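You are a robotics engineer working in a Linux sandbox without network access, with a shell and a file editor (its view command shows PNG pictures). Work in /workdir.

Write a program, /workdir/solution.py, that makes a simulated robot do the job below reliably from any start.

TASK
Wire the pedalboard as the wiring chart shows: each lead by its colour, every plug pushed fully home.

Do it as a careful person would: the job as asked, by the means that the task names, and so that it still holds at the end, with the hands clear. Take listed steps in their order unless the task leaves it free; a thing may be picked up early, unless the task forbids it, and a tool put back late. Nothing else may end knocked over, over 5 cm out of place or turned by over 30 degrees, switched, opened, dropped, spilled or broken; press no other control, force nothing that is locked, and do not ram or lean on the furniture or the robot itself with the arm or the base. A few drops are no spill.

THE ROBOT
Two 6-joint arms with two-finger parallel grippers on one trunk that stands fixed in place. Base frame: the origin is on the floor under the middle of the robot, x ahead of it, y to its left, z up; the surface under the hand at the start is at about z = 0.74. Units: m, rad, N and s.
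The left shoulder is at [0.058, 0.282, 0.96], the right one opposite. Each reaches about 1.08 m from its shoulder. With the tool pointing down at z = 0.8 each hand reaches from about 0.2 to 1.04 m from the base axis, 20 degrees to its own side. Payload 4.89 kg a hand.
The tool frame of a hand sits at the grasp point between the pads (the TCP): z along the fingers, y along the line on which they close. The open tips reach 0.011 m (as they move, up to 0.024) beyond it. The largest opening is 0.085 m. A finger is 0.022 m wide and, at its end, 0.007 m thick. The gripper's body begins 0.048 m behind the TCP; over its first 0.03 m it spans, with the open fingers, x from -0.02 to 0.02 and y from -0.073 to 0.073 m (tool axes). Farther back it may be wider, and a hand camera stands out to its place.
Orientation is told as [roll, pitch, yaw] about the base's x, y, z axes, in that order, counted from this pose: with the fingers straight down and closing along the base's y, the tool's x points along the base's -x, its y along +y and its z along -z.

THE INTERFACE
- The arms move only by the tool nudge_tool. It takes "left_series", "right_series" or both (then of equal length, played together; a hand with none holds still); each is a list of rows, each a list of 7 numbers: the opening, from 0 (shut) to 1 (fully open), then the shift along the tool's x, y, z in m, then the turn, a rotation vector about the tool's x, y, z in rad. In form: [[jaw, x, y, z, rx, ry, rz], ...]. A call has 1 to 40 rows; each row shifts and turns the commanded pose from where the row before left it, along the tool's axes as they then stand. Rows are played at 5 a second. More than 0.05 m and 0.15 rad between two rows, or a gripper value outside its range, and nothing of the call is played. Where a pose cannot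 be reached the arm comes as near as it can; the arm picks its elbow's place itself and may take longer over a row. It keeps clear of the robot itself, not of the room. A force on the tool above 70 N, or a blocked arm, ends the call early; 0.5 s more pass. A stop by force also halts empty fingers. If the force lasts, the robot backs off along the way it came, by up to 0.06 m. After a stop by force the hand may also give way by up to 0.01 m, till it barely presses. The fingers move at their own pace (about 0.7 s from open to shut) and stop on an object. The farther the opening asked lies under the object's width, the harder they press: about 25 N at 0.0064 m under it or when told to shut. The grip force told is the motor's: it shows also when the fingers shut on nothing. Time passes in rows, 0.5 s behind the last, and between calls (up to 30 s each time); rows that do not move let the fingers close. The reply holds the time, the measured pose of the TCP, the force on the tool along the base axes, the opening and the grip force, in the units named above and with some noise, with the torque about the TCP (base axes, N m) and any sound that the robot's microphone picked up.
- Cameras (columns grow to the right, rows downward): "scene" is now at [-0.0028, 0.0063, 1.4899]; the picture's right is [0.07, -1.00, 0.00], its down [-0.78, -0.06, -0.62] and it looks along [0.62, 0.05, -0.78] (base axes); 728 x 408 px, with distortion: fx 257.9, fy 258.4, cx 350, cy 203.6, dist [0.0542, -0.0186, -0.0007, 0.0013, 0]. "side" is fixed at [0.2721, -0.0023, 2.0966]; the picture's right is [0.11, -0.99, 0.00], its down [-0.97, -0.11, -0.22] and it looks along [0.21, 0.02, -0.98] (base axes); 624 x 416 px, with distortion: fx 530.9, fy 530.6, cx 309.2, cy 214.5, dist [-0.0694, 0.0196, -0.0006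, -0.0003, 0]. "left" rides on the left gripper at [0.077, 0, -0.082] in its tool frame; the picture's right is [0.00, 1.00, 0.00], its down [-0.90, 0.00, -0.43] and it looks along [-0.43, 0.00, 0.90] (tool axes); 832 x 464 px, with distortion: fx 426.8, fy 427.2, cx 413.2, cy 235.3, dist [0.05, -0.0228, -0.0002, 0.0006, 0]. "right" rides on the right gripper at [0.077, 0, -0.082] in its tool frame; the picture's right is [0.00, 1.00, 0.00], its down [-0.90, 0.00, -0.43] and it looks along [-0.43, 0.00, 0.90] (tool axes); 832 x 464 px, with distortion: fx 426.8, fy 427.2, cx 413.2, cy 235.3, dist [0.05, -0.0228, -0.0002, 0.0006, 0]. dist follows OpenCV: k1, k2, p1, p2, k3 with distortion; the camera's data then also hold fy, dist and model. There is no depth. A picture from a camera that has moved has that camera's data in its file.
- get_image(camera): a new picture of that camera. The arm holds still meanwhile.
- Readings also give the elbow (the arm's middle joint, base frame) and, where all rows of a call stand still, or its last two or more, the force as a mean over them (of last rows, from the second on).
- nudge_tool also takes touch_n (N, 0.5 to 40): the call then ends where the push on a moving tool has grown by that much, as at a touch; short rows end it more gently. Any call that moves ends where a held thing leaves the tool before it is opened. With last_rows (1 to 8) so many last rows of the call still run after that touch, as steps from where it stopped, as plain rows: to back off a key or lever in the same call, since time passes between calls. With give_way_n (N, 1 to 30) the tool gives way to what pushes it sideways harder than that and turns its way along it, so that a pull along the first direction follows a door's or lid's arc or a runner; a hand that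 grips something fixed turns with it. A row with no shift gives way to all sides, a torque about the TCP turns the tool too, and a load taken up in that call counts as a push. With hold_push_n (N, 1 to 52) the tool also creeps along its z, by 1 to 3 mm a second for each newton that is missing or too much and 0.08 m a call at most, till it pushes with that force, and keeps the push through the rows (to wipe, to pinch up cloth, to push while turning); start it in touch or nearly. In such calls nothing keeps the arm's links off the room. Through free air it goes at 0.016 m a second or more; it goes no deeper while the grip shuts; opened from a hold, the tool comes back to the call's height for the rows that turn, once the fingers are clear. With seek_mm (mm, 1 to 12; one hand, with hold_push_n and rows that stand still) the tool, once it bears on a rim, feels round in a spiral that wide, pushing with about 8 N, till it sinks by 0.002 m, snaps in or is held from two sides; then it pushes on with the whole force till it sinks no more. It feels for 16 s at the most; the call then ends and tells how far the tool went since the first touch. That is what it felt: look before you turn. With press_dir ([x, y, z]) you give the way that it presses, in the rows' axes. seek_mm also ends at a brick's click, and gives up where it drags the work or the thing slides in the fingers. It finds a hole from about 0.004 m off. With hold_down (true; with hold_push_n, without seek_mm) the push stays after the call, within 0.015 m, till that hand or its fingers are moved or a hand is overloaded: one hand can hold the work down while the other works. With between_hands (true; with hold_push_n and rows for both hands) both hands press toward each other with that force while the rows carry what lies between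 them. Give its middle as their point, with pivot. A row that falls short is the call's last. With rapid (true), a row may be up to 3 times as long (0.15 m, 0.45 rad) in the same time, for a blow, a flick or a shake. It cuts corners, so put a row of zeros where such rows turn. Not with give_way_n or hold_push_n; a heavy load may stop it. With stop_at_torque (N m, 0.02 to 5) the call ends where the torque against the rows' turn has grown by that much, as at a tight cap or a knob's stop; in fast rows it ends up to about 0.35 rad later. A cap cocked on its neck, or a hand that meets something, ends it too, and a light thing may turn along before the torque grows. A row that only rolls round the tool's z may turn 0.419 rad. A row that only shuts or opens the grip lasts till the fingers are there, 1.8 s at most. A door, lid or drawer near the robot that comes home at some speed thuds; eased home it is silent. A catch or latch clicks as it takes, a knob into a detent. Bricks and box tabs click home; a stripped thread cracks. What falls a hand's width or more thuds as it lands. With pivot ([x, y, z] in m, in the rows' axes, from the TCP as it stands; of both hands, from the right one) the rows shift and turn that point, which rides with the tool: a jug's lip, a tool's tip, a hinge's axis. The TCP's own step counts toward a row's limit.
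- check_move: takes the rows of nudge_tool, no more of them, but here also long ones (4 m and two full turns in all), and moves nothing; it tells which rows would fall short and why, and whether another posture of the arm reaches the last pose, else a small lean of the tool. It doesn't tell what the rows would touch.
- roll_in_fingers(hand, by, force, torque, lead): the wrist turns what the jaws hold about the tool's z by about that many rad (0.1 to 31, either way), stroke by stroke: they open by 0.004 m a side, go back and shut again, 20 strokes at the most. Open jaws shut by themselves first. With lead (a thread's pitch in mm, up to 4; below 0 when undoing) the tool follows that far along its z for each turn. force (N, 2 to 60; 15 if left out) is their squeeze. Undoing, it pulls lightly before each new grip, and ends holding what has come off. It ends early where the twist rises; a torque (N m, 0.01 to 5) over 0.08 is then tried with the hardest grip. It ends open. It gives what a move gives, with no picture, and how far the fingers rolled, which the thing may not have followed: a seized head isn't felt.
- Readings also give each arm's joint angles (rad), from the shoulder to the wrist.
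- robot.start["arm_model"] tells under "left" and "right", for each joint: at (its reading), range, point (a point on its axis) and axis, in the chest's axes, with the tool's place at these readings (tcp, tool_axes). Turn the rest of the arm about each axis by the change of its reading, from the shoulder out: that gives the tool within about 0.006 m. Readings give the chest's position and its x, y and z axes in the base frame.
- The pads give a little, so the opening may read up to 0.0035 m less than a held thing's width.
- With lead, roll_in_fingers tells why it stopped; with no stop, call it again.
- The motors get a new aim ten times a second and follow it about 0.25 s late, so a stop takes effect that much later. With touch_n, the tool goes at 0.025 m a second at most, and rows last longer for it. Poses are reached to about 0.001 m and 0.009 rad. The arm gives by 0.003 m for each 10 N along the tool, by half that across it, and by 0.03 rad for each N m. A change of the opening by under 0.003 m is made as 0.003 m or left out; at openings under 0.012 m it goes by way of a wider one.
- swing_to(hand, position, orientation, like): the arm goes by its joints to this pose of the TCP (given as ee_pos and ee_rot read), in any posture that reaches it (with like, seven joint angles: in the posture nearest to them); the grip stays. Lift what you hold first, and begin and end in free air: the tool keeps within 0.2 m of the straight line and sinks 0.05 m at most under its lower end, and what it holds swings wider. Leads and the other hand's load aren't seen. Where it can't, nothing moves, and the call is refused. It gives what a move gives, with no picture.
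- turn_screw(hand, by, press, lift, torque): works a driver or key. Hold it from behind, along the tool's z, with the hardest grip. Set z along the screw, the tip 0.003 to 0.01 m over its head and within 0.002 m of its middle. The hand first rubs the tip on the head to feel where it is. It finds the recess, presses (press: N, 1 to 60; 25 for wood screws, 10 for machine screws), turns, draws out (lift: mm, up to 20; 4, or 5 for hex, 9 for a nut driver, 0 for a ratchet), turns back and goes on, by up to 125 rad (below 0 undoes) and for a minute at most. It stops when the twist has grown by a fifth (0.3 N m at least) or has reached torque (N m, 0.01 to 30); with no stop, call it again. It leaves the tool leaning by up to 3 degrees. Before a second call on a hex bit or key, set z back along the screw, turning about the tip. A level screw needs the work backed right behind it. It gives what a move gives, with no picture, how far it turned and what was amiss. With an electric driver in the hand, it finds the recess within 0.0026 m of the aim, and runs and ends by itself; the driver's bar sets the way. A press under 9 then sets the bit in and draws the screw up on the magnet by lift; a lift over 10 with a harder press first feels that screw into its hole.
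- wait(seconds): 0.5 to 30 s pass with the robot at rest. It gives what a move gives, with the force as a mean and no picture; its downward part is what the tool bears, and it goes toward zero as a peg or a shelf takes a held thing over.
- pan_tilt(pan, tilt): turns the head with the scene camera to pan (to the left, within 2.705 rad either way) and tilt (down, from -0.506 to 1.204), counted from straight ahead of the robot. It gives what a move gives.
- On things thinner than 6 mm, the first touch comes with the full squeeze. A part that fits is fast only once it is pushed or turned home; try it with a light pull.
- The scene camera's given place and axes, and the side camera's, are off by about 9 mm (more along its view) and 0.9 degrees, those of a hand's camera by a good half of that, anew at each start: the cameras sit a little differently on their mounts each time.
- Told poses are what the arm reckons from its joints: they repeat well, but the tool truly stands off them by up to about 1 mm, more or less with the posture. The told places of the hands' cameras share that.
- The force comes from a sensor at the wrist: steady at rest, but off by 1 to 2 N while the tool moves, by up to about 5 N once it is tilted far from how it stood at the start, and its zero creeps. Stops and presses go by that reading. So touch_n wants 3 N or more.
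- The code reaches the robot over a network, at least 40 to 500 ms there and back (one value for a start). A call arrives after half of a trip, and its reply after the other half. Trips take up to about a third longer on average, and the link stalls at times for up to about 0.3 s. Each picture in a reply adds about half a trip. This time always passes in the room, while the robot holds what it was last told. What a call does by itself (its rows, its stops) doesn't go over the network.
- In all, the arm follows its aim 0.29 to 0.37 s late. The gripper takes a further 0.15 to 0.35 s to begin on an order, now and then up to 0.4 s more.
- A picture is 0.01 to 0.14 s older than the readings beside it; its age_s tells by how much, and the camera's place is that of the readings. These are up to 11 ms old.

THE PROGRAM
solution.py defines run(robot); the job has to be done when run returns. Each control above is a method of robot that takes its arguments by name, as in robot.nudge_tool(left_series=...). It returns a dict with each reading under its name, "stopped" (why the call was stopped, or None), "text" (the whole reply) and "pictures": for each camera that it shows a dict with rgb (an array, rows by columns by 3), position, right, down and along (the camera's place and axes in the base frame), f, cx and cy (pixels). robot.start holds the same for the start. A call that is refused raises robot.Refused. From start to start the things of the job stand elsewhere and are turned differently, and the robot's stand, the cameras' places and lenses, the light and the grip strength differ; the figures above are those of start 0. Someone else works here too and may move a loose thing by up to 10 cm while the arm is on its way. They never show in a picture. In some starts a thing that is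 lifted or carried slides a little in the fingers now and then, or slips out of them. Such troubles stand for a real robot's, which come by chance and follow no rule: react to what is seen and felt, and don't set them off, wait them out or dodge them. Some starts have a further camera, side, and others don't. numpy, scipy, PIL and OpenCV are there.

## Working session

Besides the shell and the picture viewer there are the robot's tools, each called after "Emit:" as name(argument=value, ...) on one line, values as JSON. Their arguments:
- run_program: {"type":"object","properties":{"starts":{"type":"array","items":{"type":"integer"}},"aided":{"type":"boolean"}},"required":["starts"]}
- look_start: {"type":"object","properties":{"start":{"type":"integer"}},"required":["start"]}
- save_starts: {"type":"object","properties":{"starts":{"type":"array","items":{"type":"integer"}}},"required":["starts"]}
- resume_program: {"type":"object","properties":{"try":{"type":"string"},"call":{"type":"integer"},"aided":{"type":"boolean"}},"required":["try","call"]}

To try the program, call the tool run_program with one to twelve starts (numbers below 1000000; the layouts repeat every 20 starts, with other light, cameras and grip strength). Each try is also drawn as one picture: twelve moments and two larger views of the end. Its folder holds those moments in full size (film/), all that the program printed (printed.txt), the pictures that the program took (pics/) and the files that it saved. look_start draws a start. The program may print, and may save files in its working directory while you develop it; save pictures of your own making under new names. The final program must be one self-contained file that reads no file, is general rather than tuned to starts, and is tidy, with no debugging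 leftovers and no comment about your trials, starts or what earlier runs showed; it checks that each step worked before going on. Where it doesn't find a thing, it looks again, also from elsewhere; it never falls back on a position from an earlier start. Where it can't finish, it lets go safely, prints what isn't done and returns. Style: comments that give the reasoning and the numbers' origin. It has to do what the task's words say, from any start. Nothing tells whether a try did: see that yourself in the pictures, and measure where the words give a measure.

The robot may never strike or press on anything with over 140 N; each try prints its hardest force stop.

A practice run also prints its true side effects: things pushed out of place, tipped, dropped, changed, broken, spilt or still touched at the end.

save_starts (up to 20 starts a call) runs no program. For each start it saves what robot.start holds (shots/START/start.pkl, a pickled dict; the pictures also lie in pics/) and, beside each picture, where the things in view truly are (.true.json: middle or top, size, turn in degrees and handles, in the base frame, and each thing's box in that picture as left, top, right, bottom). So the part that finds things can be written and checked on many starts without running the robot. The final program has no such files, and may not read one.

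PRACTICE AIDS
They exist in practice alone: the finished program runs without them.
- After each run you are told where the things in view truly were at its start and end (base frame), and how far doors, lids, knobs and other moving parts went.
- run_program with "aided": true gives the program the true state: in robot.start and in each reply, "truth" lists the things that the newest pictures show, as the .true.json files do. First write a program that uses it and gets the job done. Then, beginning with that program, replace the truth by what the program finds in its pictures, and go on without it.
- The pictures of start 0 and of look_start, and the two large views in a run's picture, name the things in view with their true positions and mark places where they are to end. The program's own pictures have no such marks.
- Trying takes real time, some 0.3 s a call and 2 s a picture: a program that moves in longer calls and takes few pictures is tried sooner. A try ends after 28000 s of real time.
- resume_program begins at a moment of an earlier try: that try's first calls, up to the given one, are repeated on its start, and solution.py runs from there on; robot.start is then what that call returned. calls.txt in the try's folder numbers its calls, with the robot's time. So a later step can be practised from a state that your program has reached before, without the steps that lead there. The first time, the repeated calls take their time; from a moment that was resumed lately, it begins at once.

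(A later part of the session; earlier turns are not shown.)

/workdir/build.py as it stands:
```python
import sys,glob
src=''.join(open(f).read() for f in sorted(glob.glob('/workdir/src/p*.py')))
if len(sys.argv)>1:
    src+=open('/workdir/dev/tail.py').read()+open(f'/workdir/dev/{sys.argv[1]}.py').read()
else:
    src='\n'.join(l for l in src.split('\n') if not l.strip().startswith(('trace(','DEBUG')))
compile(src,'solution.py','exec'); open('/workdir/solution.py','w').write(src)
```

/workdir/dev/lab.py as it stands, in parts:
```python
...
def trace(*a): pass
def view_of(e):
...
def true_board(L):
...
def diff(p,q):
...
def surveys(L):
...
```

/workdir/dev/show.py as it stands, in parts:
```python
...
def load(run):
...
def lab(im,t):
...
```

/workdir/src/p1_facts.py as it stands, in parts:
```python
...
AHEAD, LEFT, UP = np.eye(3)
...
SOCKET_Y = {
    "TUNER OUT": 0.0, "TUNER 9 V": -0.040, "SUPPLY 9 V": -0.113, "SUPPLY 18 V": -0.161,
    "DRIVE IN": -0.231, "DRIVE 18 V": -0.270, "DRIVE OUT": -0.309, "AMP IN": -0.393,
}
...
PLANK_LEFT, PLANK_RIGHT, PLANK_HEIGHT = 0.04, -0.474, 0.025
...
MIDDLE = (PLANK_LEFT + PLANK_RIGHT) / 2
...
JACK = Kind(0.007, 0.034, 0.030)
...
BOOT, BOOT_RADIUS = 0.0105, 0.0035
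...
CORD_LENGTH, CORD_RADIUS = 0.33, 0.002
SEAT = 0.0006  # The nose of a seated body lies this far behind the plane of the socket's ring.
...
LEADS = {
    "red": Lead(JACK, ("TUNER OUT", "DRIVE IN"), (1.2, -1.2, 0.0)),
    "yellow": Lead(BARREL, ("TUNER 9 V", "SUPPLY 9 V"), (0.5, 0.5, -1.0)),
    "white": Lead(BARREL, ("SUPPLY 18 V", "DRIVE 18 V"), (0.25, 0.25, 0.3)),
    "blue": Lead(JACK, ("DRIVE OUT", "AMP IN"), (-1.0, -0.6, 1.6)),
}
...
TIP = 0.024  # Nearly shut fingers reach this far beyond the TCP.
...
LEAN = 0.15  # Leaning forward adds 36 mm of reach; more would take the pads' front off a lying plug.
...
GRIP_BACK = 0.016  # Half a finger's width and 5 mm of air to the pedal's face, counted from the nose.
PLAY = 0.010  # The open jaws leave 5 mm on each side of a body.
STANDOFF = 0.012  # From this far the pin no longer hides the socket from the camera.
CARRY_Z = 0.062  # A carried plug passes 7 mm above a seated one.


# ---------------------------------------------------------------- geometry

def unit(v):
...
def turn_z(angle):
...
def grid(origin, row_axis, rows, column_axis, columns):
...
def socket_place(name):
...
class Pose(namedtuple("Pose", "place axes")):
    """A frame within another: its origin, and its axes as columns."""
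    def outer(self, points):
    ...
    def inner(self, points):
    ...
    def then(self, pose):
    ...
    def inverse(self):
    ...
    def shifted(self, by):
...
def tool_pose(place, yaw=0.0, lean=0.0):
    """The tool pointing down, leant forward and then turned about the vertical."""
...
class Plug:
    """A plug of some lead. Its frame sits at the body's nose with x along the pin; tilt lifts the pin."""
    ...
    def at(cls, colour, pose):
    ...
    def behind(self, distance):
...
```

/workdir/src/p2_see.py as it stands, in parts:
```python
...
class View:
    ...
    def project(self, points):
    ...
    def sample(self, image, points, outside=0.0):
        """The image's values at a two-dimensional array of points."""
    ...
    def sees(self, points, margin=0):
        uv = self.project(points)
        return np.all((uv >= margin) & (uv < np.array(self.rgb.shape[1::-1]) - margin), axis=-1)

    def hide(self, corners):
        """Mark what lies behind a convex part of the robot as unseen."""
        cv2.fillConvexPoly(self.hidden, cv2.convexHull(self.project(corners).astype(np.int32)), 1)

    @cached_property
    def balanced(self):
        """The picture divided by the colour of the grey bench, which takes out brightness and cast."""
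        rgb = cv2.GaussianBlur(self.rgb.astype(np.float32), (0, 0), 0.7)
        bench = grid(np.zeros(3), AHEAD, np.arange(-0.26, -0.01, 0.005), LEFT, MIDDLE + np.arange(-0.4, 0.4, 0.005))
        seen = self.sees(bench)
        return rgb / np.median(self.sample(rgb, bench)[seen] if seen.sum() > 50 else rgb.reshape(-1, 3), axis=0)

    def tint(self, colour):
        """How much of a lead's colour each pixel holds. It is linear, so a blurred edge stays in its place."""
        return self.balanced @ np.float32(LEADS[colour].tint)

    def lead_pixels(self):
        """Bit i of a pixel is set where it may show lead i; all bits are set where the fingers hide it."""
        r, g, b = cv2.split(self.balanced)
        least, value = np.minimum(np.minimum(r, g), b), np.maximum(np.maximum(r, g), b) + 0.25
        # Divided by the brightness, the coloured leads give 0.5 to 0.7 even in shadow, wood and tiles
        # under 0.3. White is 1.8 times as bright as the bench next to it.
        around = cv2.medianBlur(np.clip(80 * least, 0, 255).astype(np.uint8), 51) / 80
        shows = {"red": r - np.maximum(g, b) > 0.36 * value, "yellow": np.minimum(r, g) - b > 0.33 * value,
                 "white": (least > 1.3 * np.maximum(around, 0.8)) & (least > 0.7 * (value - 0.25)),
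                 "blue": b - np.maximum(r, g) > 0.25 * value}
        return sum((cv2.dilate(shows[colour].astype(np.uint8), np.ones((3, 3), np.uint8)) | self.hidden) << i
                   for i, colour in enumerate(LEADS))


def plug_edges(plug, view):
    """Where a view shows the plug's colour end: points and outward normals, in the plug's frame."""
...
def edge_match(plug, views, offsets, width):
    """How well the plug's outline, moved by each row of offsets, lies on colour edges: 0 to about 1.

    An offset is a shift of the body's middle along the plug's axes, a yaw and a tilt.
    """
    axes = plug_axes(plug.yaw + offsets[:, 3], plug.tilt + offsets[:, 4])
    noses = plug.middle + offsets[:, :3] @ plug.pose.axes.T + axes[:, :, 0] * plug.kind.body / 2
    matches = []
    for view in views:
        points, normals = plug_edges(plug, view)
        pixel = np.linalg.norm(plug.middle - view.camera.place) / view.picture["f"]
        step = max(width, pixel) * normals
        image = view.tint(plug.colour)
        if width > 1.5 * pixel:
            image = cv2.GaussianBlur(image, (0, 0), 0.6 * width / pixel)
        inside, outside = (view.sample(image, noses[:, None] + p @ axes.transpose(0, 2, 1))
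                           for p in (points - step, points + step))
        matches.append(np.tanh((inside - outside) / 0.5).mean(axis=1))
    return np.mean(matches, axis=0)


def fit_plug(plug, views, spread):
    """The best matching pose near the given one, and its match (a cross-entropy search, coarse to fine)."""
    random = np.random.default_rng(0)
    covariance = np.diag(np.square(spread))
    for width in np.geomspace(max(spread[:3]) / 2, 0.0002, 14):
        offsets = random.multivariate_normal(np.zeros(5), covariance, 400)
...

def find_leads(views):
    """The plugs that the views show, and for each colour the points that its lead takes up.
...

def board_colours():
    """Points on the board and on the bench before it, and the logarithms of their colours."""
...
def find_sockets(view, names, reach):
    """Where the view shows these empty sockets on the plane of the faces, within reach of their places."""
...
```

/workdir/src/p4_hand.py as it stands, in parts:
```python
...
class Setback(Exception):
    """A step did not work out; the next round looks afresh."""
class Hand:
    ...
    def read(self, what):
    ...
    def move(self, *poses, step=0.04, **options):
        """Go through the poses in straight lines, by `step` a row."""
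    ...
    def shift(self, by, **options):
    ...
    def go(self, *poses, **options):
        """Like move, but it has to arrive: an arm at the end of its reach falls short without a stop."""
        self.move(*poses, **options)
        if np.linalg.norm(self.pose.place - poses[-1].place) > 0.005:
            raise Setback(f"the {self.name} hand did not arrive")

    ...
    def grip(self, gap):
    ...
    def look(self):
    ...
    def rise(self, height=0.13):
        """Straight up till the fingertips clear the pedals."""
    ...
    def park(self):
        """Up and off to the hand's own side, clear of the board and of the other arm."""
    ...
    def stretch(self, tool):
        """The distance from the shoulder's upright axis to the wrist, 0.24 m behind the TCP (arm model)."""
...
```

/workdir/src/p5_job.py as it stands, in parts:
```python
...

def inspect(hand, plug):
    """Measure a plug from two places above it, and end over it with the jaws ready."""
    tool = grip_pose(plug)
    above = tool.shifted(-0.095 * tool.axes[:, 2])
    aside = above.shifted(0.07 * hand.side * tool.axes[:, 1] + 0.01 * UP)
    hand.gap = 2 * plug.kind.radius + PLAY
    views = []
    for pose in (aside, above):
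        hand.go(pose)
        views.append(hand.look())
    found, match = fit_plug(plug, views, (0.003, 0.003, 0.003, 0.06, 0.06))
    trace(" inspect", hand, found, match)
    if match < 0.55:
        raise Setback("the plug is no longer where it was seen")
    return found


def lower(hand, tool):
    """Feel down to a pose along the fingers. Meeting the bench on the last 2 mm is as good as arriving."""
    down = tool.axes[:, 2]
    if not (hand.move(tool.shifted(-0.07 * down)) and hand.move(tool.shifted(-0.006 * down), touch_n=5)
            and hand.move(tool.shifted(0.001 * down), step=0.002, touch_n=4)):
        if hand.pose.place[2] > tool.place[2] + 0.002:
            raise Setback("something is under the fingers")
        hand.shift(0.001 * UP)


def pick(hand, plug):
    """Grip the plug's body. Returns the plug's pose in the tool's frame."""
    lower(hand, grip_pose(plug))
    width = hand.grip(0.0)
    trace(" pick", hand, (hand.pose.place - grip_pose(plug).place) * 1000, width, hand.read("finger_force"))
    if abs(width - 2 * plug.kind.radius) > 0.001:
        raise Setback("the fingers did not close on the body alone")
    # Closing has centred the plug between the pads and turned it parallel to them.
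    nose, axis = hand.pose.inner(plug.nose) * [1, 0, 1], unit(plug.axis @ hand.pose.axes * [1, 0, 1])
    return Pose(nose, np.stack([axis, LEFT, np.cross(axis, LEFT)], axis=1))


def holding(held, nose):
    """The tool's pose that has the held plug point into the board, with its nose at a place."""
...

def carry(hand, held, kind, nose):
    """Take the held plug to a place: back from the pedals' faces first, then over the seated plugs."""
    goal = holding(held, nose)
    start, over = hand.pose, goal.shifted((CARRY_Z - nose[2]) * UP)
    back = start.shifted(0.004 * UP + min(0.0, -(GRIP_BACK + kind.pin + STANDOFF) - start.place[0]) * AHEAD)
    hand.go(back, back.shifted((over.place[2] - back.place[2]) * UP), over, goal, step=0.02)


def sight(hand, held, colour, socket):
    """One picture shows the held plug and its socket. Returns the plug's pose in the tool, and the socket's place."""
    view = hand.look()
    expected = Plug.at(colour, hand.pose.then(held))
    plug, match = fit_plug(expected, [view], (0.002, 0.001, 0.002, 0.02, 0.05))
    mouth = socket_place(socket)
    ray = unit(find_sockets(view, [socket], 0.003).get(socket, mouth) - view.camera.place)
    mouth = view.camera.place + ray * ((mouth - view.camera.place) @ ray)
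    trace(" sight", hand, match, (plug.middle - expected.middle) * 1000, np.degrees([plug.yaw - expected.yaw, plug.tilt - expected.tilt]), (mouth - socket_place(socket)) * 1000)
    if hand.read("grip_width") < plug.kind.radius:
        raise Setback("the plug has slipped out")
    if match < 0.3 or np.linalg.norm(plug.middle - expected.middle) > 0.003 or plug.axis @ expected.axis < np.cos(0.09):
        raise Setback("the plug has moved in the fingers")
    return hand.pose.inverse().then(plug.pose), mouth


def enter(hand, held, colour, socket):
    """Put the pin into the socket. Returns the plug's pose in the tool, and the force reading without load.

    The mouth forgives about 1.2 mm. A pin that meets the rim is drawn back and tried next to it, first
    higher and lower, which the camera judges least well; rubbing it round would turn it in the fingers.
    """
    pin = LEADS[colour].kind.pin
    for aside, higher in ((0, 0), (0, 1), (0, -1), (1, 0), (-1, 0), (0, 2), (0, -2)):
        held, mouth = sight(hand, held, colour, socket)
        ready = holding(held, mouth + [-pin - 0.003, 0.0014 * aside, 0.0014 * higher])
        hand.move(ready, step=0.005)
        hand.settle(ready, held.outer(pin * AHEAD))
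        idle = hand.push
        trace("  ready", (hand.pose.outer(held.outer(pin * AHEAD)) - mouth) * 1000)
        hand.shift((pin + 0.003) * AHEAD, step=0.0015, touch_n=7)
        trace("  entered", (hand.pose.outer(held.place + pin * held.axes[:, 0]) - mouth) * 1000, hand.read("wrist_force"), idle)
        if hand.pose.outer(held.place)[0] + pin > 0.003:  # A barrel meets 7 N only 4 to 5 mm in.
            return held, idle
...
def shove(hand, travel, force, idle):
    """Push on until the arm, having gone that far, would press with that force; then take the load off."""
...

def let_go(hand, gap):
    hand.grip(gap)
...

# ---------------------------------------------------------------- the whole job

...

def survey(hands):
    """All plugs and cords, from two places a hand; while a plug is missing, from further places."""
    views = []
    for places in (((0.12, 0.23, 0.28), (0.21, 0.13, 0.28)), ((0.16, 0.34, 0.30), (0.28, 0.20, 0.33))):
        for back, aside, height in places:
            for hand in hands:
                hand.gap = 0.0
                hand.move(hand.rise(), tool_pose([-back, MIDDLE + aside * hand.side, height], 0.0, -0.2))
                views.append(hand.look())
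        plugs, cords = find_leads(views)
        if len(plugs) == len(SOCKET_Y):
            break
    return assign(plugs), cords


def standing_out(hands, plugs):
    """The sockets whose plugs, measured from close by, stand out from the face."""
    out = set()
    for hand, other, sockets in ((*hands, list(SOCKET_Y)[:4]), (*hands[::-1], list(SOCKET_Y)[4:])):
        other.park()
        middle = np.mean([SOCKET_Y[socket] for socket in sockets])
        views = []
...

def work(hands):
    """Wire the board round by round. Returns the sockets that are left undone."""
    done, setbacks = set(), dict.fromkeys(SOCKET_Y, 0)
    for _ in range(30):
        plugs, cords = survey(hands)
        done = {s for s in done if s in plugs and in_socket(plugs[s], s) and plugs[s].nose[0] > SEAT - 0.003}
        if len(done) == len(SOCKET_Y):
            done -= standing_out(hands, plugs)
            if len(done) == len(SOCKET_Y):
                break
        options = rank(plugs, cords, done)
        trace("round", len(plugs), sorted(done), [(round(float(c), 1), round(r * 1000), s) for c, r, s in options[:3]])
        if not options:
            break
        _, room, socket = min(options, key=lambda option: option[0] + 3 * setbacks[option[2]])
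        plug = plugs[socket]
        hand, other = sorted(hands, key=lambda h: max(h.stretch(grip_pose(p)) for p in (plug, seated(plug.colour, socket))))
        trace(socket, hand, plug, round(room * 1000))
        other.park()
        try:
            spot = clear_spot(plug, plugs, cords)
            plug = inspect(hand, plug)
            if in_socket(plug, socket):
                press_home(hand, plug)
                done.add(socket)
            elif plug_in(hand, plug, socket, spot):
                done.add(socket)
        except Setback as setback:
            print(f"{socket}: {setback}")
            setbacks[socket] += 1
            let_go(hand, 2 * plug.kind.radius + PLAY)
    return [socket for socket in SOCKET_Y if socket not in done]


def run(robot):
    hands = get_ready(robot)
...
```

View /workdir/v/a.png

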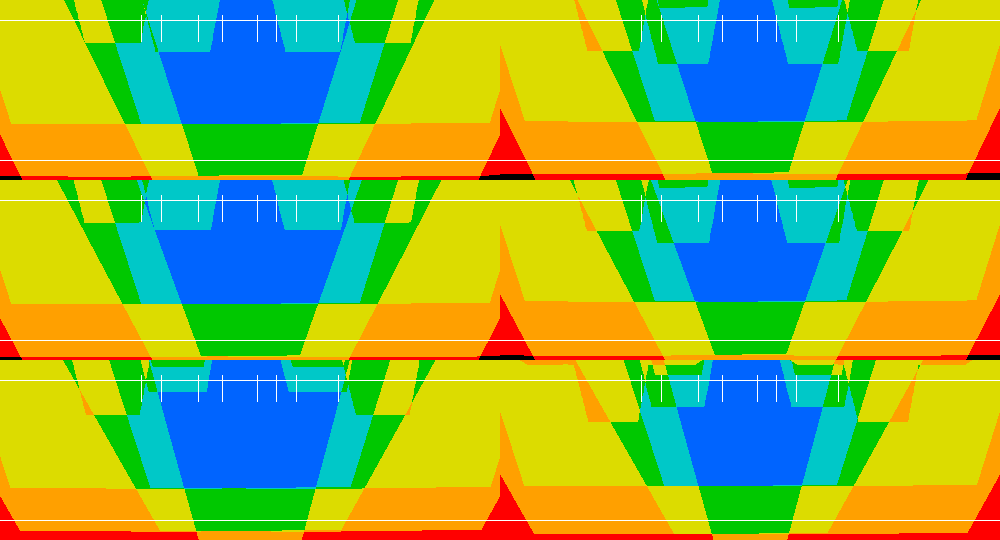

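```bash
cd /workdir; cp -r src src_010; python3 - <<'E'
f='src/p2_see.py'; s=open(f).read()
# lead_pixels: no hidden merging
s=s.replace('''        """Bit i of a pixel is set where it may show lead i; all bits are set where the fingers hide it."""''','''        """Bit i of a pixel is set where it has the colour of lead i."""''')
s=s.replace('''        return sum((cv2.dilate(shows[colour].astype(np.uint8), np.ones((3, 3), np.uint8)) | self.hidden) << i
                   for i, colour in enumerate(LEADS))''','''        return sum(cv2.dilate(shows[colour].astype(np.uint8), np.ones((3, 3), np.uint8)) << i
                   for i, colour in enumerate(LEADS))''')
a=s.index("def find_leads(views):"); b=s.index("def board_colours():")
s=s[:a]+'''def carve(views):
    """A grid of cells over the bench, and for each colour which of them its lead takes up.

    A cell belongs to a lead if two views show that colour there and no view shows bare background.
    Another lead's colour proves nothing, since that lead may lie in front.
    """
    xs, ys = np.arange(-0.36, 0.16, CELL), MIDDLE + np.arange(-0.56, 0.56, CELL)
    cells = np.stack([grid(z * UP, AHEAD, xs, LEFT, ys) for z in np.arange(0.002, 0.06, 2 * CELL)])
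    x, y, _ = np.moveaxis(cells, -1, 0)
    left = np.flatnonzero((x < -0.005) | (y > PLANK_LEFT) | (y < PLANK_RIGHT))
    votes = np.zeros((len(LEADS), x.size), np.uint8)
    unseen = 1 << len(LEADS)
    for view in views:
        pixels = np.pad(np.where(view.hidden, unseen, view.lead_pixels()), 1, constant_values=unseen)
        uv = np.clip(np.rint(view.project(cells.reshape(-1, 3)[left]) + 1), 0, np.array(pixels.shape[::-1]) - 1)
        shown = pixels[uv[:, 1].astype(int), uv[:, 0].astype(int)]
        left, shown = left[shown > 0], shown[shown > 0]
        for i, count in enumerate(votes):
            count[left] += (shown >> i & 1).astype(np.uint8)
    taken = np.zeros_like(votes)
    taken[:, left] = votes[:, left] >= np.maximum(2, votes[:, left].max(axis=0))
    return cells, dict(zip(LEADS, taken.reshape(-1, *x.shape)))


def find_leads(views):
    """The plugs that the views show, and for each colour the points that its lead takes up."""
    cells, taken = carve(views)
    disc = cv2.getStructuringElement(cv2.MORPH_ELLIPSE, (5, 5))  # 10 mm: fits in a body, not in a cord.
    plugs = []
    for colour, lead in LEADS.items():
        cores = np.stack([cv2.erode(layer, disc) for layer in taken[colour]])
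        count, blobs = cv2.connectedComponents(cores.max(axis=0))
        # A plug in its socket is not left to the carving, which sees it against the pedal's colour.
        found = [fit_plug(plug, showing(plug.middle, views), (0.002, 0.001, 0.001, 0.02, 0.02))
                 for plug in (seated(colour, socket) for socket in lead.sockets)]
        for blob in range(1, count):
            core = cells[(blobs == blob) & (cores > 0)]
            known = any(match > 0.7 and np.linalg.norm(plug.middle - core.mean(axis=0)) < 0.008 for plug, match in found)
            if np.ptp(core, axis=0).max() < 0.08 and not known:
                found.append(plug_around(colour, core.mean(axis=0), views))
        best = []
        for plug, match in sorted(found, key=lambda pair: -pair[1]):
            if match > 0.5 and all(np.linalg.norm(plug.middle - other.middle) > 0.011 for other in best):
                best.append(plug)
        DEBUG.append((colour, [round(m, 2) for _, m in found]))
        plugs += best[:2]
    return plugs, {colour: cells[mask > 0] for colour, mask in taken.items()}

DEBUG = []

def showing(point, views):
    return [view for view in views if view.sees(point, 12) and not view.sample(view.hidden, point[None, None]).any()]


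def plug_around(colour, middle, views):
    """The plug whose body is roughly at `middle`, whichever way it points, and its match."""
    views = showing(middle, views)
    guesses = [Plug(colour, middle + turn_z(yaw) @ AHEAD * LEADS[colour].kind.body / 2, yaw)
               for yaw in np.radians(np.arange(0, 180, 15))]
    guess = max(guesses, key=lambda p: edge_match(p, views, np.zeros((1, 5)), 0.004)[0])
    turned = Plug(colour, guess.behind(guess.kind.body), guess.yaw + np.pi)
    return max((fit_plug(p, views, (0.004, 0.002, 0.003, 0.15, 0.05)) for p in (guess, turned)), key=lambda f: f[1])


'''+s[b:]
# cropped edge match
a=s.index("    matches = []\n    for view in views:"); b=s.index("def fit_plug(")
s=s[:a]+'''    match = np.zeros(len(offsets))
    for view in views:
        points, normals = plug_edges(plug, view)
        pixel = np.linalg.norm(plug.middle - view.camera.place) / view.picture["f"]
        step = max(width, pixel) * normals
        image = view.tints[plug.colour]
        if width > 1.5 * pixel:
            image = cv2.GaussianBlur(image, (0, 0), 0.6 * width / pixel)
        inside, outside = (view.sample(image, noses[:, None] + p @ axes.transpose(0, 2, 1))
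                           for p in (points - step, points + step))
        match += np.tanh((inside - outside) / 0.5).mean(axis=1) / len(views)
    return match


'''+s[b:]
s=s.replace('''    def tint(self, colour):
        """How much of a lead's colour each pixel holds. It is linear, so a blurred edge stays in its place."""
        return self.balanced @ np.float32(LEADS[colour].tint)
''','''    @cached_property
    def tints(self):
        """How much of each lead's colour a pixel holds. It is linear, so a blurred edge stays in its place."""
        return {colour: self.balanced @ np.float32(lead.tint) for colour, lead in LEADS.items()}
''')
open(f,'w').write(s)
f='src/p1_facts.py'; s=open(f).read()
s=s.replace('''CARRY_Z = 0.062  # A carried plug passes 7 mm above a seated one.
''','''CARRY_Z = 0.062  # A carried plug passes 7 mm above a seated one.
SNAG = 6  # N: well above the wrist sensor's 2 N of error, and too little to draw a seated plug.

CELL = 0.002  # Of the grid in which leads are looked for: a cord's radius.
''')
open(f,'w').write(s)
E
cat > src/p3_plan.py <<'E'


# ---------------------------------------------------------------- planning

def grip_pose(plug, back=GRIP_BACK):
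    """The tool's pose for holding a body `back` behind its nose, with the fingertips just off the bench."""
    tool = tool_pose(plug.behind(back), plug.yaw, LEAN + plug.tilt)
    return tool.shifted(-tool.axes[:, 2] * (TIP + 0.002 - plug.kind.radius))


def grip_poses(plug):
    """The usual grip, and two that leave the nose's surroundings alone."""
    return [grip_pose(plug, back) for back in np.linspace(GRIP_BACK, plug.kind.body, 3)]


def clearance(tool, gap, points):
    """The least distance from the points to the gripper and its camera, the space between the fingers included."""
    x, y, z = tool.inner(points).reshape(-1, 3).T
    half_x = np.interp(z, [-0.05, -0.035, -0.015], [0.02, 0.013, 0.011])
    half_y = gap / 2 + np.interp(z, [-0.07, -0.024, -0.017, 0.016, 0.018], [0.054, 0.030, 0.0135, 0.0135, 0.007])
    gripper = np.max([np.abs(x) - half_x, np.abs(y) - half_y, z - TIP - 0.004], axis=0)
    camera = np.max([np.abs(x - 0.06) - 0.05, np.abs(y) - 0.035, z + 0.055], axis=0)
    return float(np.minimum(gripper, camera).min(initial=1.0))


def surface(plug):
    """Points on the two sides and on the top of a plug, and on the stiff first bit of its cord."""
    axis = plug.behind(np.linspace(-plug.kind.pin, plug.kind.body + BOOT + 0.01, 18))
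    body = plug.behind(np.linspace(0, plug.kind.body, 8))
    return np.vstack([axis] + [body + plug.pose.axes @ way * plug.kind.radius for way in (LEFT, -LEFT, UP)])


@lru_cache(None)
def board_surface():
    """Points on the front of the plank and the pedals, and on the level of the knobs, which are 15 mm high."""
    ys = np.arange(PLANK_RIGHT, PLANK_LEFT, 0.008)
    face = grid(np.zeros(3), UP, np.arange(0.0, 0.08, 0.008), LEFT, ys)
    knobs = grid(0.093 * UP, AHEAD, np.arange(0.02, 0.13, 0.02), LEFT, ys)
    return np.vstack([face.reshape(-1, 3), knobs.reshape(-1, 3)])


def rooms(tool, gap, rigid, cords):
    """The clearance of a grip from rigid things, from lying cords and from hanging ones."""
    lying = cords[:, 2] < 0.016  # The shut fingers sweep aside what is higher than a lying plug.
    return np.array([clearance(tool, gap, points) for points in (rigid, cords[lying], cords[~lying])])


def crowding(room):
    """A cost for each row of `rooms`: rigid things forbid a grip, lying cords spoil some, hanging ones few."""
    return np.exp(-np.maximum(room, -0.004) / 0.004) @ [10, 4, 1]


def obstacles(plug, plugs, cords):
    """The rigid points and the cord points that a hand has to mind when it goes for a plug."""
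    rigid = [surface(other) for other in plugs if other is not plug] + [board_surface()]
    return np.vstack(rigid), np.vstack([points for colour, points in cords.items() if colour != plug.colour])


def way_down(over, points, toward):
    """Where the shut fingers best come down, to slide from there to the pose `over` and part the cords.

    Of equally free places the nearest is taken, and rather one on the side to which the plug will go.
    """
    def merit(offset):
        free = min(clearance(over.shifted(offset), 0.0, points), 0.005)
        return free - 0.04 * np.linalg.norm(offset) + 0.02 * offset @ toward

    points = points[np.linalg.norm(points - over.place, axis=1) < 0.12]
    span = np.arange(-0.036, 0.037, 0.004)
    return over.shifted(max(grid(np.zeros(3), AHEAD, span, LEFT, span).reshape(-1, 3), key=merit))


def cord_holds(plug, cord):
    """The tool's poses for pinching a plug's cord, a centimetre apart along its first 8 cm."""
    place, way, holds = plug.tail, plug.axis, []
    for _ in range(8):
        near = cord[np.linalg.norm(cord - (place - 0.01 * way), axis=1) < 0.008]
        if not len(near):
            break
        place, way = near.mean(axis=0), unit(way + unit(place - near.mean(axis=0)))
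        tips = max(place[2] - 0.008, 0.0)
        holds.append(tool_pose([*place[:2], tips + TIP], np.arctan(way[1] / way[0])))
    return holds


def likely_cord(one, other):
    """How a cord will run between two plugs: a Bezier curve of its length that sags by 3 cm."""
    t = np.linspace(0, 1, 70)[:, None]
    for handle in np.arange(0.02, 0.3, 0.01):
        cord = ((1 - t) ** 3 * one.tail + 3 * t * (1 - t) ** 2 * (one.tail - handle * one.axis)
                + 3 * t ** 2 * (1 - t) * (other.tail - handle * other.axis) + t ** 3 * other.tail)
        if np.linalg.norm(np.diff(cord, axis=0), axis=1).sum() >= CORD_LENGTH:
            break
    cord[:, 2] = np.maximum(cord[:, 2] - 0.03 * np.sin(np.pi * t[:, 0]) ** 2, CORD_RADIUS)
    return cord


def in_socket(plug, socket):
    """Whether the plug's pin is in that socket, however far."""
    off = plug.nose - socket_place(socket)
    return np.hypot(*off[1:]) < 0.01 and off[0] > -plug.kind.pin - 0.002 and plug.axis[0] > 0.8


def assign(plugs):
    """Give each plug its socket: the one it is in, else left to left, which keeps a cord from crossing itself."""
    goals = {}
    for colour, lead in LEADS.items():
        free = sorted((p for p in plugs if p.colour == colour), key=lambda p: -p.middle[1])
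        for socket in lead.sockets:
            goals.update({socket: plug for plug in free if in_socket(plug, socket)})
        free = [plug for plug in free if plug not in goals.values()]
        empty = [socket for socket in lead.sockets if socket not in goals]
        if len(free) == 1:
            empty.sort(key=lambda socket: abs(SOCKET_Y[socket] - free[0].nose[1]))
        goals.update(zip(empty, free))
    return goals


def rank(plugs, cords, done):
    """For each open socket, the least cost of the remaining work if it is filled next.

    A seated plug and its hanging cord keep the fingers from what lies below them, so all orders are
    weighed by the room that they leave for each grip and by how far they drag a lead's loose end.
    """
    @lru_cache(None)
    def lead_after(colour, filled):
        sockets = [s for s in LEADS[colour].sockets if s in plugs]
        ends = {s: seated(colour, s) if s in filled - done else plugs[s] for s in sockets}
        if filled <= done or len(ends) < 2:
            return ends, cords[colour], 0.0
        drag = 0.0
        for loose in set(sockets) - filled:
            pull = (ends[min(filled)].tail - ends[loose].tail) * [1, 1, 0]
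            drag = max(0.0, np.linalg.norm(pull) - 0.24)  # The stiff cord spans this much without pulling.
            ends[loose] = Plug(colour, ends[loose].nose + drag * unit(pull), ends[loose].yaw)
        return ends, likely_cord(*ends.values()), drag

    @lru_cache(None)
    def room(socket, own_filled, colour, filled):
        plug = lead_after(plugs[socket].colour, own_filled)[0][socket]
        ends, cord, _ = lead_after(colour, filled)
        rigid = np.vstack([surface(other) for other in ends.values() if other is not plug] + [board_surface()])
        return [rooms(tool, 2 * plug.kind.radius + PLAY, rigid, cord if colour != plug.colour else cord[:0])
                for tool in grip_poses(plug)]

    def step(socket, filled):
        parts = {colour: filled & set(lead.sockets) for colour, lead in LEADS.items()}
        own = plugs[socket].colour
        least = np.min([room(socket, parts[own], colour, part) for colour, part in parts.items()], axis=0)
        half_wired = sum(len(part) == 1 for colour, part in parts.items() if colour != own)
        drag = lead_after(own, parts[own] | {socket})[2]
        # What is seen now counts for more than what is foreseen.
        return (crowding(least).min() + 10 * drag + 0.2 * half_wired) * 0.9 ** len(filled - done)

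    @lru_cache(None)
    def rest(filled):
        return min((step(s, filled) + rest(filled | {s}) for s in plugs if s not in filled), default=0.0)

    done = frozenset(done)
    return {socket: step(socket, done) + rest(done | {socket}) for socket in plugs if socket not in done}


def clear_spot(plug, plugs, cords, yaw, shifts):
    """The best of the places to which these shifts take a plug: roomy, near, and within its cord's reach."""
    rigid, others = obstacles(plug, plugs, cords)
    mates = [other.tail for other in plugs if other.colour == plug.colour and other is not plug]

    def cost(spot):
        pull = sum(max(0.0, np.linalg.norm(spot.tail - tail) - 0.22) for tail in mates)
        astray = max(0.0, abs(spot.middle[0] + 0.125) - 0.065)  # Too near the pedals or the bench's edge.
        room = rooms(grip_pose(spot), 2 * plug.kind.radius + PLAY, rigid, others)
        return crowding(room - 0.005) + 10 * np.linalg.norm(spot.nose - plug.nose) + 200 * (pull + astray)

    return min((Plug(plug.colour, [*(plug.nose + shift)[:2], plug.kind.radius], yaw) for shift in shifts), key=cost)
E
python3 - <<'E'
f='/workdir/src/p5_job.py'; s=open(f).read()
a=s.index("def inspect("); b=s.index("def holding(")
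s=s[:a]+'''def inspect(hand, plug):
    """Measure a plug from two places above it."""
    tool = grip_pose(plug)
    above = tool.shifted(-0.095 * tool.axes[:, 2])
    aside = above.shifted(0.07 * hand.side * tool.axes[:, 1] + 0.02 * UP)
    hand.gap = 0.0
    views = []
    for pose in (aside, above):
        hand.go(pose)
        views.append(hand.look())
    found, match = fit_plug(plug, views, (0.003, 0.003, 0.003, 0.06, 0.06))
    trace(" inspect", hand, found, match)
    if match < 0.5:
        raise Setback("the plug is no longer where it was seen")
    return found


def reach_down(hand, tool, thickness, points, toward=AHEAD):
    """Bring the open fingers round a thing, with no cord between them.

    They come down shut beside any hanging cord, slide over the thing, part, and only then go down on it.
    """
    down = tool.axes[:, 2]
    over = tool.shifted(-(thickness + 0.003) * down)
    entry = way_down(over, points, toward)
    trace("  entry", (entry.place - over.place) * 1000, clearance(entry, 0.0, points) * 1000)
    hand.go(entry.shifted(-0.07 * down))
    hand.go(entry, over, touch_n=5)
    hand.grip(thickness + PLAY)
    if not hand.move(tool.shifted(0.001 * down), step=0.002, touch_n=4):
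        if hand.pose.place[2] > tool.place[2] + 0.003:  # Up to there it is the bench, or a cord flat on it.
            raise Setback("something is under the fingers")
        hand.shift(0.0007 * UP)


def pick(hand, plug, tool, points, toward):
    """Grip the plug's body. Returns the plug's pose in the tool's frame."""
    reach_down(hand, tool, 2 * plug.kind.radius, points, toward)
    width = hand.grip(0.0)
    trace(" pick", hand, (hand.pose.place - tool.place) * 1000, width, hand.read("finger_force"))
    if abs(width - 2 * plug.kind.radius + 0.0001) > 0.0006:  # A body reads true to 0.4 mm; a cord adds more.
        raise Setback("the fingers did not close on the body alone")
    # Closing has centred the plug between the pads and turned it parallel to them.
    nose, axis = hand.pose.inner(plug.nose) * [1, 0, 1], unit(plug.axis @ hand.pose.axes * [1, 0, 1])
    return Pose(nose, np.stack([axis, LEFT, np.cross(axis, LEFT)], axis=1))


def pull_clear(hand, plug, plugs, cords):
    """Draw a plug that cannot be gripped to a roomier place by its cord."""
    rigid, others = obstacles(plug, plugs, cords)
    holds = cord_holds(plug, cords[plug.colour])
    costs = [crowding(rooms(hold, 2 * CORD_RADIUS + PLAY, rigid, others)) + 0.2 * i for i, hold in enumerate(holds)]
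    if not holds:
        raise Setback("the cord is not to be seen")
    hold = holds[np.argmin(costs)]
    pulls = [-length * turn_z(plug.yaw + turn) @ AHEAD
             for length in (0.035, 0.05, 0.07) for turn in np.arange(-1.5, 1.6, 0.3)]
    pull = (clear_spot(plug, plugs, cords, plug.yaw, pulls).nose - plug.nose) * [1, 1, 0]
    trace(" pull", hand, np.round(costs, 1), pull * 1000)
    hand.gap = 0.0
    hand.go(hold.shifted(0.11 * UP))
    reach_down(hand, hold, 2 * CORD_RADIUS, np.vstack([rigid, others]))
    width = hand.grip(0.0)
    trace("  pinched", width)
    if not CORD_RADIUS / 2 < width < 2 * BOOT_RADIUS:
        raise Setback("the fingers did not close on the cord")
    lifted = hand.pose.shifted(0.016 * UP)
    hand.move(lifted, lifted.shifted(pull), hold.shifted(pull + 0.004 * UP), touch_n=SNAG)
    let_go(hand, 2 * CORD_RADIUS)


'''+s[b:]
a=s.index("def carry("); b=s.index("def enter(")
s=s[:a]+'''def carry(hand, held, kind, nose):
    """Take the held plug to a place: out from under the seated plugs, up, across and down."""
    goal = holding(held, nose)
    foremost = hand.pose.then(held).outer(np.outer([kind.pin, -kind.body], AHEAD))[:, 0].max()
    lifted = hand.pose.shifted(0.013 * UP)  # The fingertips pass over a lying plug, the plug under a seated one.
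    back = lifted.shifted(min(0.0, -(JACK.body + BOOT + 0.005) - foremost) * AHEAD)
    over = goal.shifted((CARRY_Z - nose[2]) * UP)
    hand.go(lifted, back, back.shifted((over.place[2] - back.place[2]) * UP), over, goal, step=0.02, touch_n=SNAG)


def lay_down(hand, held, kind, spot):
    """Put the held plug on the bench: at the spot, or where the hand is if the way there is barred."""
    try:
        carry(hand, held, kind, spot.nose + 0.03 * UP)
    except Setback:
        pass
    hand.shift((kind.radius - hand.pose.outer(held.place)[2]) * UP, step=0.004, touch_n=4)


def sight(hand, held, colour, socket):
    """One picture shows the held plug and its socket. Returns the plug's pose in the tool, and the socket's place."""
    if hand.read("grip_width") < LEADS[colour].kind.radius:
        raise Setback("the plug has slipped out")
    view = hand.look()
    expected = Plug.at(colour, hand.pose.then(held))
    plug, match = fit_plug(expected, [view], (0.002, 0.001, 0.002, 0.02, 0.06))
    mouth = socket_place(socket)
    ray = unit(find_sockets(view, [socket], 0.003).get(socket, mouth) - view.camera.place)
    mouth = view.camera.place + ray * ((mouth - view.camera.place) @ ray)
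    trace(" sight", hand, match, (plug.middle - expected.middle) * 1000, np.degrees([plug.yaw - expected.yaw, plug.tilt - expected.tilt]), (mouth - socket_place(socket)) * 1000)
    # A small slide is made up for; beyond 0.2 rad the fingers would meet the pedal before the plug is home.
    if match < 0.3 or np.linalg.norm(plug.middle - expected.middle) > 0.004 or plug.axis @ expected.axis < np.cos(0.2):
        raise Setback("the plug has moved in the fingers")
    return hand.pose.inverse().then(plug.pose), mouth


'''+s[b:]
s=s.replace("0.0014 * aside, 0.0014 * higher])","0.0014 * aside, 0.0003 + 0.0014 * higher])")
s=s.replace("step=0.0015, touch_n=7)","step=0.0015, touch_n=9)")
s=s.replace("# A barrel meets 7 N only 4 to 5 mm in.","# A barrel meets 9 N only about 5 mm in.")
a=s.index("def let_go("); b=s.index("# ---------------------------------------------------------------- the whole job")
s=s[:a]+'''def let_go(hand, thickness):
    hand.grip(thickness + 0.008)
    hand.shift(-0.035 * hand.pose.axes[:, 2], step=0.012)
    hand.move(hand.rise())


def plug_in(hand, held, colour, socket):
    """Take the held plug to its socket and push it in. Returns whether it snapped home.

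    The contacts resist with up to 15 N before they snap, and the pads hold about 22 N: hence 19 N.
    """
    kind = LEADS[colour].kind
    carry(hand, held, kind, socket_place(socket) - (kind.pin + STANDOFF) * AHEAD)
    hand.snapped = False
    held, idle = enter(hand, held, colour, socket)
    shove(hand, SEAT - hand.pose.outer(held.place)[0], 19, idle)
    let_go(hand, 2 * kind.radius)
    return hand.snapped


def press_home(hand, plug, points):
    """Push a plug that is in its socket from behind: closed on the boot, the fingers bear on the body's end."""
    tool = tool_pose(plug.behind(plug.kind.body + 0.014), 0.0, LEAN)
    reach_down(hand, tool.shifted(-(TIP - 0.008) * tool.axes[:, 2]), 2 * BOOT_RADIUS + 0.003, points)
    width = hand.grip(0.0)
    trace(" press", hand, width)
    if not CORD_RADIUS < width < 2 * BOOT_RADIUS + 0.002:
        raise Setback("the fingers did not close on the boot")
    shove(hand, SEAT - plug.nose[0] + 0.002, 26, hand.push)
    let_go(hand, 2 * BOOT_RADIUS)


def serve(hand, socket, seen, plugs, cords, stuck):
    """Do the next thing that a socket's plug needs. Returns whether the plug is then home."""
    rigid, others = obstacles(seen, plugs, cords)
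    points = np.vstack([rigid, others])

    def best_grip(plug):
        tools = grip_poses(plug)
        room = np.array([rooms(tool, 2 * plug.kind.radius + PLAY, rigid, others) for tool in tools])
        best = np.argmin(crowding(room) + 0.5 * np.arange(len(tools)))
        trace("  rooms", best, *(room * 1000).clip(max=99).round().astype(int))
        return tools[best], room[best, 0]

    if not in_socket(seen, socket) and (stuck or best_grip(seen)[1] < -0.001):
        pull_clear(hand, seen, plugs, cords)
        return False
    plug = inspect(hand, seen)
    if in_socket(plug, socket):
        press_home(hand, plug, points)
        return True
    if any(in_socket(plug, other) for other in SOCKET_Y):
        raise Setback("that plug is in another socket")
    held = pick(hand, plug, best_grip(plug)[0], points, unit(socket_place(socket) - plug.nose))
    try:
        return plug_in(hand, held, plug.colour, socket)
    except Setback:
        if hand.grip(0.0) > plug.kind.radius / 2:
            shifts = grid(np.zeros(3), AHEAD, np.arange(-0.09, 0.1, 0.015), LEFT, np.arange(-0.09, 0.1, 0.015))
            lay_down(hand, held, plug.kind, clear_spot(seen, plugs, cords, 0.0, shifts.reshape(-1, 3)))
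        raise


'''+s[b:]
a=s.index("def survey("); b=s.index("def standing_out(")
s=s[:a]+'''def survey(hands):
    """All plugs and cords, from three places a hand; while a plug is missing, from further places.

    The first six views show the whole bench twice and the sockets four times below the shut fingers.
    """
    views = []
    for places in (((0.10, 0.13, 0.31, -0.05), (0.20, 0.27, 0.36, -0.05), (0.28, 0.13, 0.32, 0.15)),
                   ((0.14, 0.40, 0.32, 0.1), (0.30, 0.30, 0.30, -0.1))):
        for back, aside, height, lean in places:
            for hand in hands:
                hand.gap = 0.0
                hand.move(hand.rise(), tool_pose([-back, MIDDLE + aside * hand.side, height], 0.0, lean))
                views.append(hand.look())
        plugs, cords = find_leads(views)
        trace("  matches", *(f"{c[0]}{sorted(m)[::-1][:4]}" for c, m in DEBUG[-4:]))
        if len(plugs) == len(SOCKET_Y):
            break
    return assign(plugs), cords


'''+s[b:]
a=s.index("def work("); b=s.index("def run(")
s=s[:a]+'''def work(hands):
    """Wire the board round by round. Returns the sockets that are left undone."""
    done, tries, failures = set(), dict.fromkeys(SOCKET_Y, 0), dict.fromkeys(SOCKET_Y, 0)
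    hand, other = hands
    for _ in range(ROUNDS):
        plugs, cords = survey((hand, other))
        done = {s for s in done if s in plugs and in_socket(plugs[s], s) and plugs[s].nose[0] > SEAT - 0.004}
        if len(done) == len(SOCKET_Y):
            done -= standing_out(hands, plugs)
        # With its mate unseen, it is a guess which socket a plug should take; such a plug waits.
        costs = {s: cost + 3 * tries[s] + 50 * (not set(LEADS[plugs[s].colour].sockets) <= set(plugs))
                 for s, cost in rank(plugs, cords, done).items() if tries[s] < 8}
        trace("round", len(plugs), len(done), [(round(float(costs[s]), 1), s) for s in sorted(costs, key=costs.get)[:3]])
        if not costs:
            break
        socket = min(costs, key=costs.get)
        plug = plugs[socket]
        hand, other = sorted(hands, key=lambda h: max(h.stretch(grip_pose(p)) for p in (plug, seated(plug.colour, socket))))
        trace(socket, hand, plug)
        other.park()
        tries[socket] += 1
        try:
            if serve(hand, socket, plug, list(plugs.values()), cords, failures[socket] >= 2):
                done.add(socket)
            failures[socket] = 0
        except Setback as setback:
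            print(f"{socket}: {setback}")
            failures[socket] = (failures[socket] + 1) % 3
            let_go(hand, 2 * plug.kind.radius)
    return [socket for socket in SOCKET_Y if socket not in done]

ROUNDS = 14

'''+s[b:]
open(f,'w').write(s)
f='/workdir/src/p4_hand.py'; s=open(f).read()
s=s.replace('''        self.move(*poses, **options)
        if np.linalg.norm(self.pose.place - poses[-1].place) > 0.005:
            raise Setback(f"the {self.name} hand did not arrive")''','''        free = self.move(*poses, **options)
        if np.linalg.norm(self.pose.place - poses[-1].place) > 0.005:
            trace("  short", (self.pose.place - poses[-1].place) * 1000, self.pose.place * 1000, self.reply["stopped"])
            raise Setback(f"the {self.name} hand " + ("cannot reach there" if free else "was held back"))''')
open(f,'w').write(s)
E
cat > /tmp/a.py <<'E'
exec(open('/workdir/dev/lab.py').read())
import time
L=load('10_0'); S=surveys(L); B=true_board(L)
for i in (0,6,9):
    t=time.time(); vs=[view_of(e) for e in S[i][:4]]
    P,C=find_leads(vs); print(i,len(P),time.time()-t,DEBUG[-4:])
    t=time.time(); G=assign(P); done={s for s in G if in_socket(G[s],s)}; print(rank(G,C,done),time.time()-t)
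E
python3 /tmp/a.py; python3 build.py full
```

```text
0 7 1.9368548393249512 [('red', [0.03, 0.04, 0.81, 0.8]), ('yellow', [0.03, 0.01, 0.82]), ('white', [0.07, 0.01, 0.87, 0.85]), ('blue', [0.02, 0.16, 0.82, 0.79])]
{'TUNER OUT': np.float64(4.807347969242793), 'DRIVE IN': np.float64(4.011370428631614), 'SUPPLY 9 V': np.float64(3.9157097083096533), 'SUPPLY 18 V': np.float64(9.541074398926455), 'DRIVE 18 V': np.float64(3.954760470898171), 'DRIVE OUT': np.float64(3.5683080751295453), 'AMP IN': np.float64(3.5683717163974147)} 0.0663907527923584
6 8 1.2216448783874512 [('red', [0.03, 0.81, 0.8]), ('yellow', [0.81, 0.77]), ('white', [0.03, 0.01, 0.87, 0.67]), ('blue', [0.84, 0.94, 0.91])]
{'TUNER OUT': np.float64(11.519608659802174), 'SUPPLY 18 V': np.float64(14.323734092913156), 'DRIVE 18 V': np.float64(25.429296019987166)} 0.013424873352050781
9 8 1.2487986087799072 [('red', [0.84, 0.81]), ('yellow', [0.8, 0.79]), ('white', [0.03, 0.02, 0.87, 0.66, 0.66]), ('blue', [0.83, 0.9, 0.9])]
{'SUPPLY 18 V': np.float64(13.593806872986425), 'DRIVE 18 V': np.float64(12.234650276912268)} 0.009052276611328125
```

Emit:
run_program(starts=[0,4,8,18], aided=true)

```text
start 0: the program ran to its end; ended at 591 s after 322 calls; force stops 0; side effects: none; picture: runs/011_start0/film.png
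truly, at the start (base frame, m): yellow lead middle [0.537, 0.137, 0.743]; yellow plug middle [0.645, 0.197, 0.746], turned -90.0 degrees; yellow plug middle [0.642, 0.077, 0.746], turned -91.0 degrees; red lead middle [0.49, 0.078, 0.744]; red plug middle [0.609, 0.139, 0.747], turned -84.0 degrees; red plug middle [0.606, 0.021, 0.747], turned -91.0 degrees; white lead middle [0.448, 0.072, 0.745]; white plug middle [0.567, 0.099, 0.746], turned -106.0 degrees; white plug middle [0.533, -0.02, 0.746], turned -111.0 degrees; blue lead middle [0.503, -0.178, 0.743]; blue plug middle [0.61, -0.102, 0.747], turned -82.0 degrees; blue plug middle [0.626, -0.221, 0.747], turned -82.0 degrees
truly, at the end (base frame, m): yellow lead middle [0.565, 0.145, 0.761]; yellow plug middle [0.67, 0.18, 0.781], turned -90.0 degrees; yellow plug middle [0.669, 0.107, 0.782], turned -90.0 degrees; red lead middle [0.574, 0.104, 0.765]; red plug middle [0.676, 0.22, 0.781], turned -90.0 degrees; red plug middle [0.676, -0.011, 0.781], turned -90.0 degrees; white lead middle [0.565, 0.003, 0.761]; white plug middle [0.67, 0.059, 0.781], turned -90.0 degrees; white plug middle [0.67, -0.05, 0.78], turned -90.0 degrees; blue lead middle [0.561, -0.13, 0.76]; blue plug middle [0.676, -0.089, 0.781], turned -90.0 degrees; blue plug middle [0.676, -0.173, 0.781], turned -90.0 degrees; flannel middle [0.618, -0.702, 0.764], its own corners [[0.657, -0.702, 0.741], [0.612, -0.792, 0.741], [0.588, -0.735, 0.741], [0.606, -0.557, 0.741]], 23% lying open
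All eight plugs are home.

start 4: the program ran to its end; ended at 584 s after 339 calls; force stops 0; side effects: none; picture: runs/011_start4/film.png
truly, at the start (base frame, m): yellow lead middle [0.652, -0.006, 0.744]; yellow plug middle [0.719, 0.09, 0.746], turned -69.0 degrees; yellow plug middle [0.78, -0.016, 0.746], turned -65.0 degrees; red lead middle [0.641, -0.013, 0.743]; red plug middle [0.759, 0.05, 0.747], turned -87.0 degrees; red plug middle [0.757, -0.07, 0.747], turned -88.0 degrees; white lead middle [0.611, -0.141, 0.743]; white plug middle [0.729, -0.108, 0.746], turned -103.0 degrees; white plug middle [0.701, -0.225, 0.746], turned -103.0 degrees; blue lead middle [0.669, -0.35, 0.743]; blue plug middle [0.78, -0.28, 0.747], turned -85.0 degrees; blue plug middle [0.79, -0.399, 0.747], turned -85.0 degrees
truly, at the end (base frame, m): yellow lead middle [0.715, 0.047, 0.761]; yellow plug middle [0.82, 0.08, 0.781], turned -90.0 degrees; yellow plug middle [0.82, 0.007, 0.781], turned -90.0 degrees; red lead middle [0.725, 0.002, 0.765]; red plug middle [0.826, 0.12, 0.781], turned -90.0 degrees; red plug middle [0.826, -0.111, 0.781], turned -90.0 degrees; white lead middle [0.715, -0.097, 0.76]; white plug middle [0.82, -0.041, 0.781], turned -90.0 degrees; white plug middle [0.82, -0.15, 0.781], turned -90.0 degrees; blue lead middle [0.711, -0.23, 0.761]; blue plug middle [0.826, -0.189, 0.781], turned -90.0 degrees; blue plug middle [0.826, -0.273, 0.781], turned -90.0 degrees
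All eight plugs are home.

start 8: the program ran to its end; ended at 1127 s after 669 calls; force stops 0; side effects: none; picture: runs/011_start8/film.png
truly, at the start (base frame, m): yellow lead middle [0.639, 0.133, 0.743]; yellow plug middle [0.694, 0.242, 0.746], turned -56.0 degrees; yellow plug middle [0.761, 0.142, 0.746], turned -56.0 degrees; red lead middle [0.642, -0.152, 0.743]; red plug middle [0.743, -0.067, 0.747], turned -78.0 degrees; red plug middle [0.769, -0.185, 0.747], turned -78.0 degrees; white lead middle [0.68, -0.205, 0.744]; white plug middle [0.776, -0.129, 0.746], turned -81.0 degrees; white plug middle [0.795, -0.248, 0.746], turned -82.0 degrees; blue lead middle [0.553, -0.266, 0.74]; blue plug middle [0.652, -0.181, 0.747], turned -77.0 degrees; blue plug middle [0.68, -0.296, 0.747], turned -76.0 degrees
truly, at the end (base frame, m): yellow lead middle [0.746, -0.006, 0.764]; yellow plug middle [0.82, 0.08, 0.781], turned -89.0 degrees; yellow plug middle [0.82, 0.007, 0.781], turned -90.0 degrees; red lead middle [0.727, -0.007, 0.766]; red plug middle [0.826, 0.12, 0.781], turned -90.0 degrees; red plug middle [0.826, -0.111, 0.781], turned -90.0 degrees; white lead middle [0.729, -0.055, 0.766]; white plug middle [0.82, -0.041, 0.781], turned -90.0 degrees; white plug middle [0.82, -0.15, 0.781], turned -90.0 degrees; blue lead middle [0.711, -0.233, 0.76]; blue plug middle [0.826, -0.189, 0.781], turned -90.0 degrees; blue plug middle [0.826, -0.273, 0.781], turned -90.0 degrees
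DRIVE OUT: the pin did not find its socket | DRIVE OUT: the pin did not find its socket | DRIVE OUT: the pin did not find its socket | DRIVE OUT: the pin did not find its socket | All eight plugs are home.

start 18: the program ran to its end; ended at 744 s after 441 calls; force stops 0; side effects: none; picture: runs/011_start18/film.png
truly, at the start (base frame, m): yellow lead middle [0.523, 0.235, 0.743]; yellow plug middle [0.633, 0.29, 0.746], turned -93.0 degrees; yellow plug middle [0.627, 0.17, 0.746], turned -93.0 degrees; red lead middle [0.485, 0.061, 0.744]; red plug middle [0.613, 0.088, 0.747], turned -105.0 degrees; red plug middle [0.582, -0.028, 0.747], turned -107.0 degrees; white lead middle [0.558, 0.002, 0.743]; white plug middle [0.674, 0.041, 0.746], turned -100.0 degrees; white plug middle [0.652, -0.077, 0.746], turned -101.0 degrees; blue lead middle [0.571, -0.261, 0.743]; blue plug middle [0.651, -0.157, 0.747], turned -65.0 degrees; blue plug middle [0.702, -0.265, 0.747], turned -65.0 degrees
truly, at the end (base frame, m): yellow lead middle [0.616, 0.195, 0.758]; yellow plug middle [0.72, 0.23, 0.781], turned -90.0 degrees; yellow plug middle [0.72, 0.157, 0.781], turned -90.0 degrees; red lead middle [0.628, 0.141, 0.766]; red plug middle [0.726, 0.27, 0.781], turned -90.0 degrees; red plug middle [0.726, 0.039, 0.781], turned -90.0 degrees; white lead middle [0.638, 0.107, 0.768]; white plug middle [0.718, 0.11, 0.781], turned -93.0 degrees; white plug middle [0.72, 0.0, 0.781], turned -91.0 degrees; blue lead middle [0.588, -0.107, 0.749]; blue plug middle [0.664, -0.09, 0.747], turned -115.0 degrees; blue plug middle [0.726, -0.123, 0.781], turned -90.0 degrees; flannel middle [0.668, -0.652, 0.764], its own corners [[0.707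, -0.652, 0.741], [0.662, -0.742, 0.741], [0.638, -0.685, 0.741], [0.656, -0.507, 0.741]], 23% lying open
DRIVE OUT: something is under the fingers |   short [-29.1 -77.3  20.1] [-90.3 -77.3  79.7] stopped in row 12 (left hand): the force on the tool changed by as much as was asked; the commanded pose now lies on the row's line, as far along as the tool got | TUNER OUT: the left hand was held back | DRIVE OUT: something is under the fingers | DRIVE OUT: something is under the fingers | DRIVE OUT: the fingers did not close on the body alone | Not done: DRIVE OUT
```

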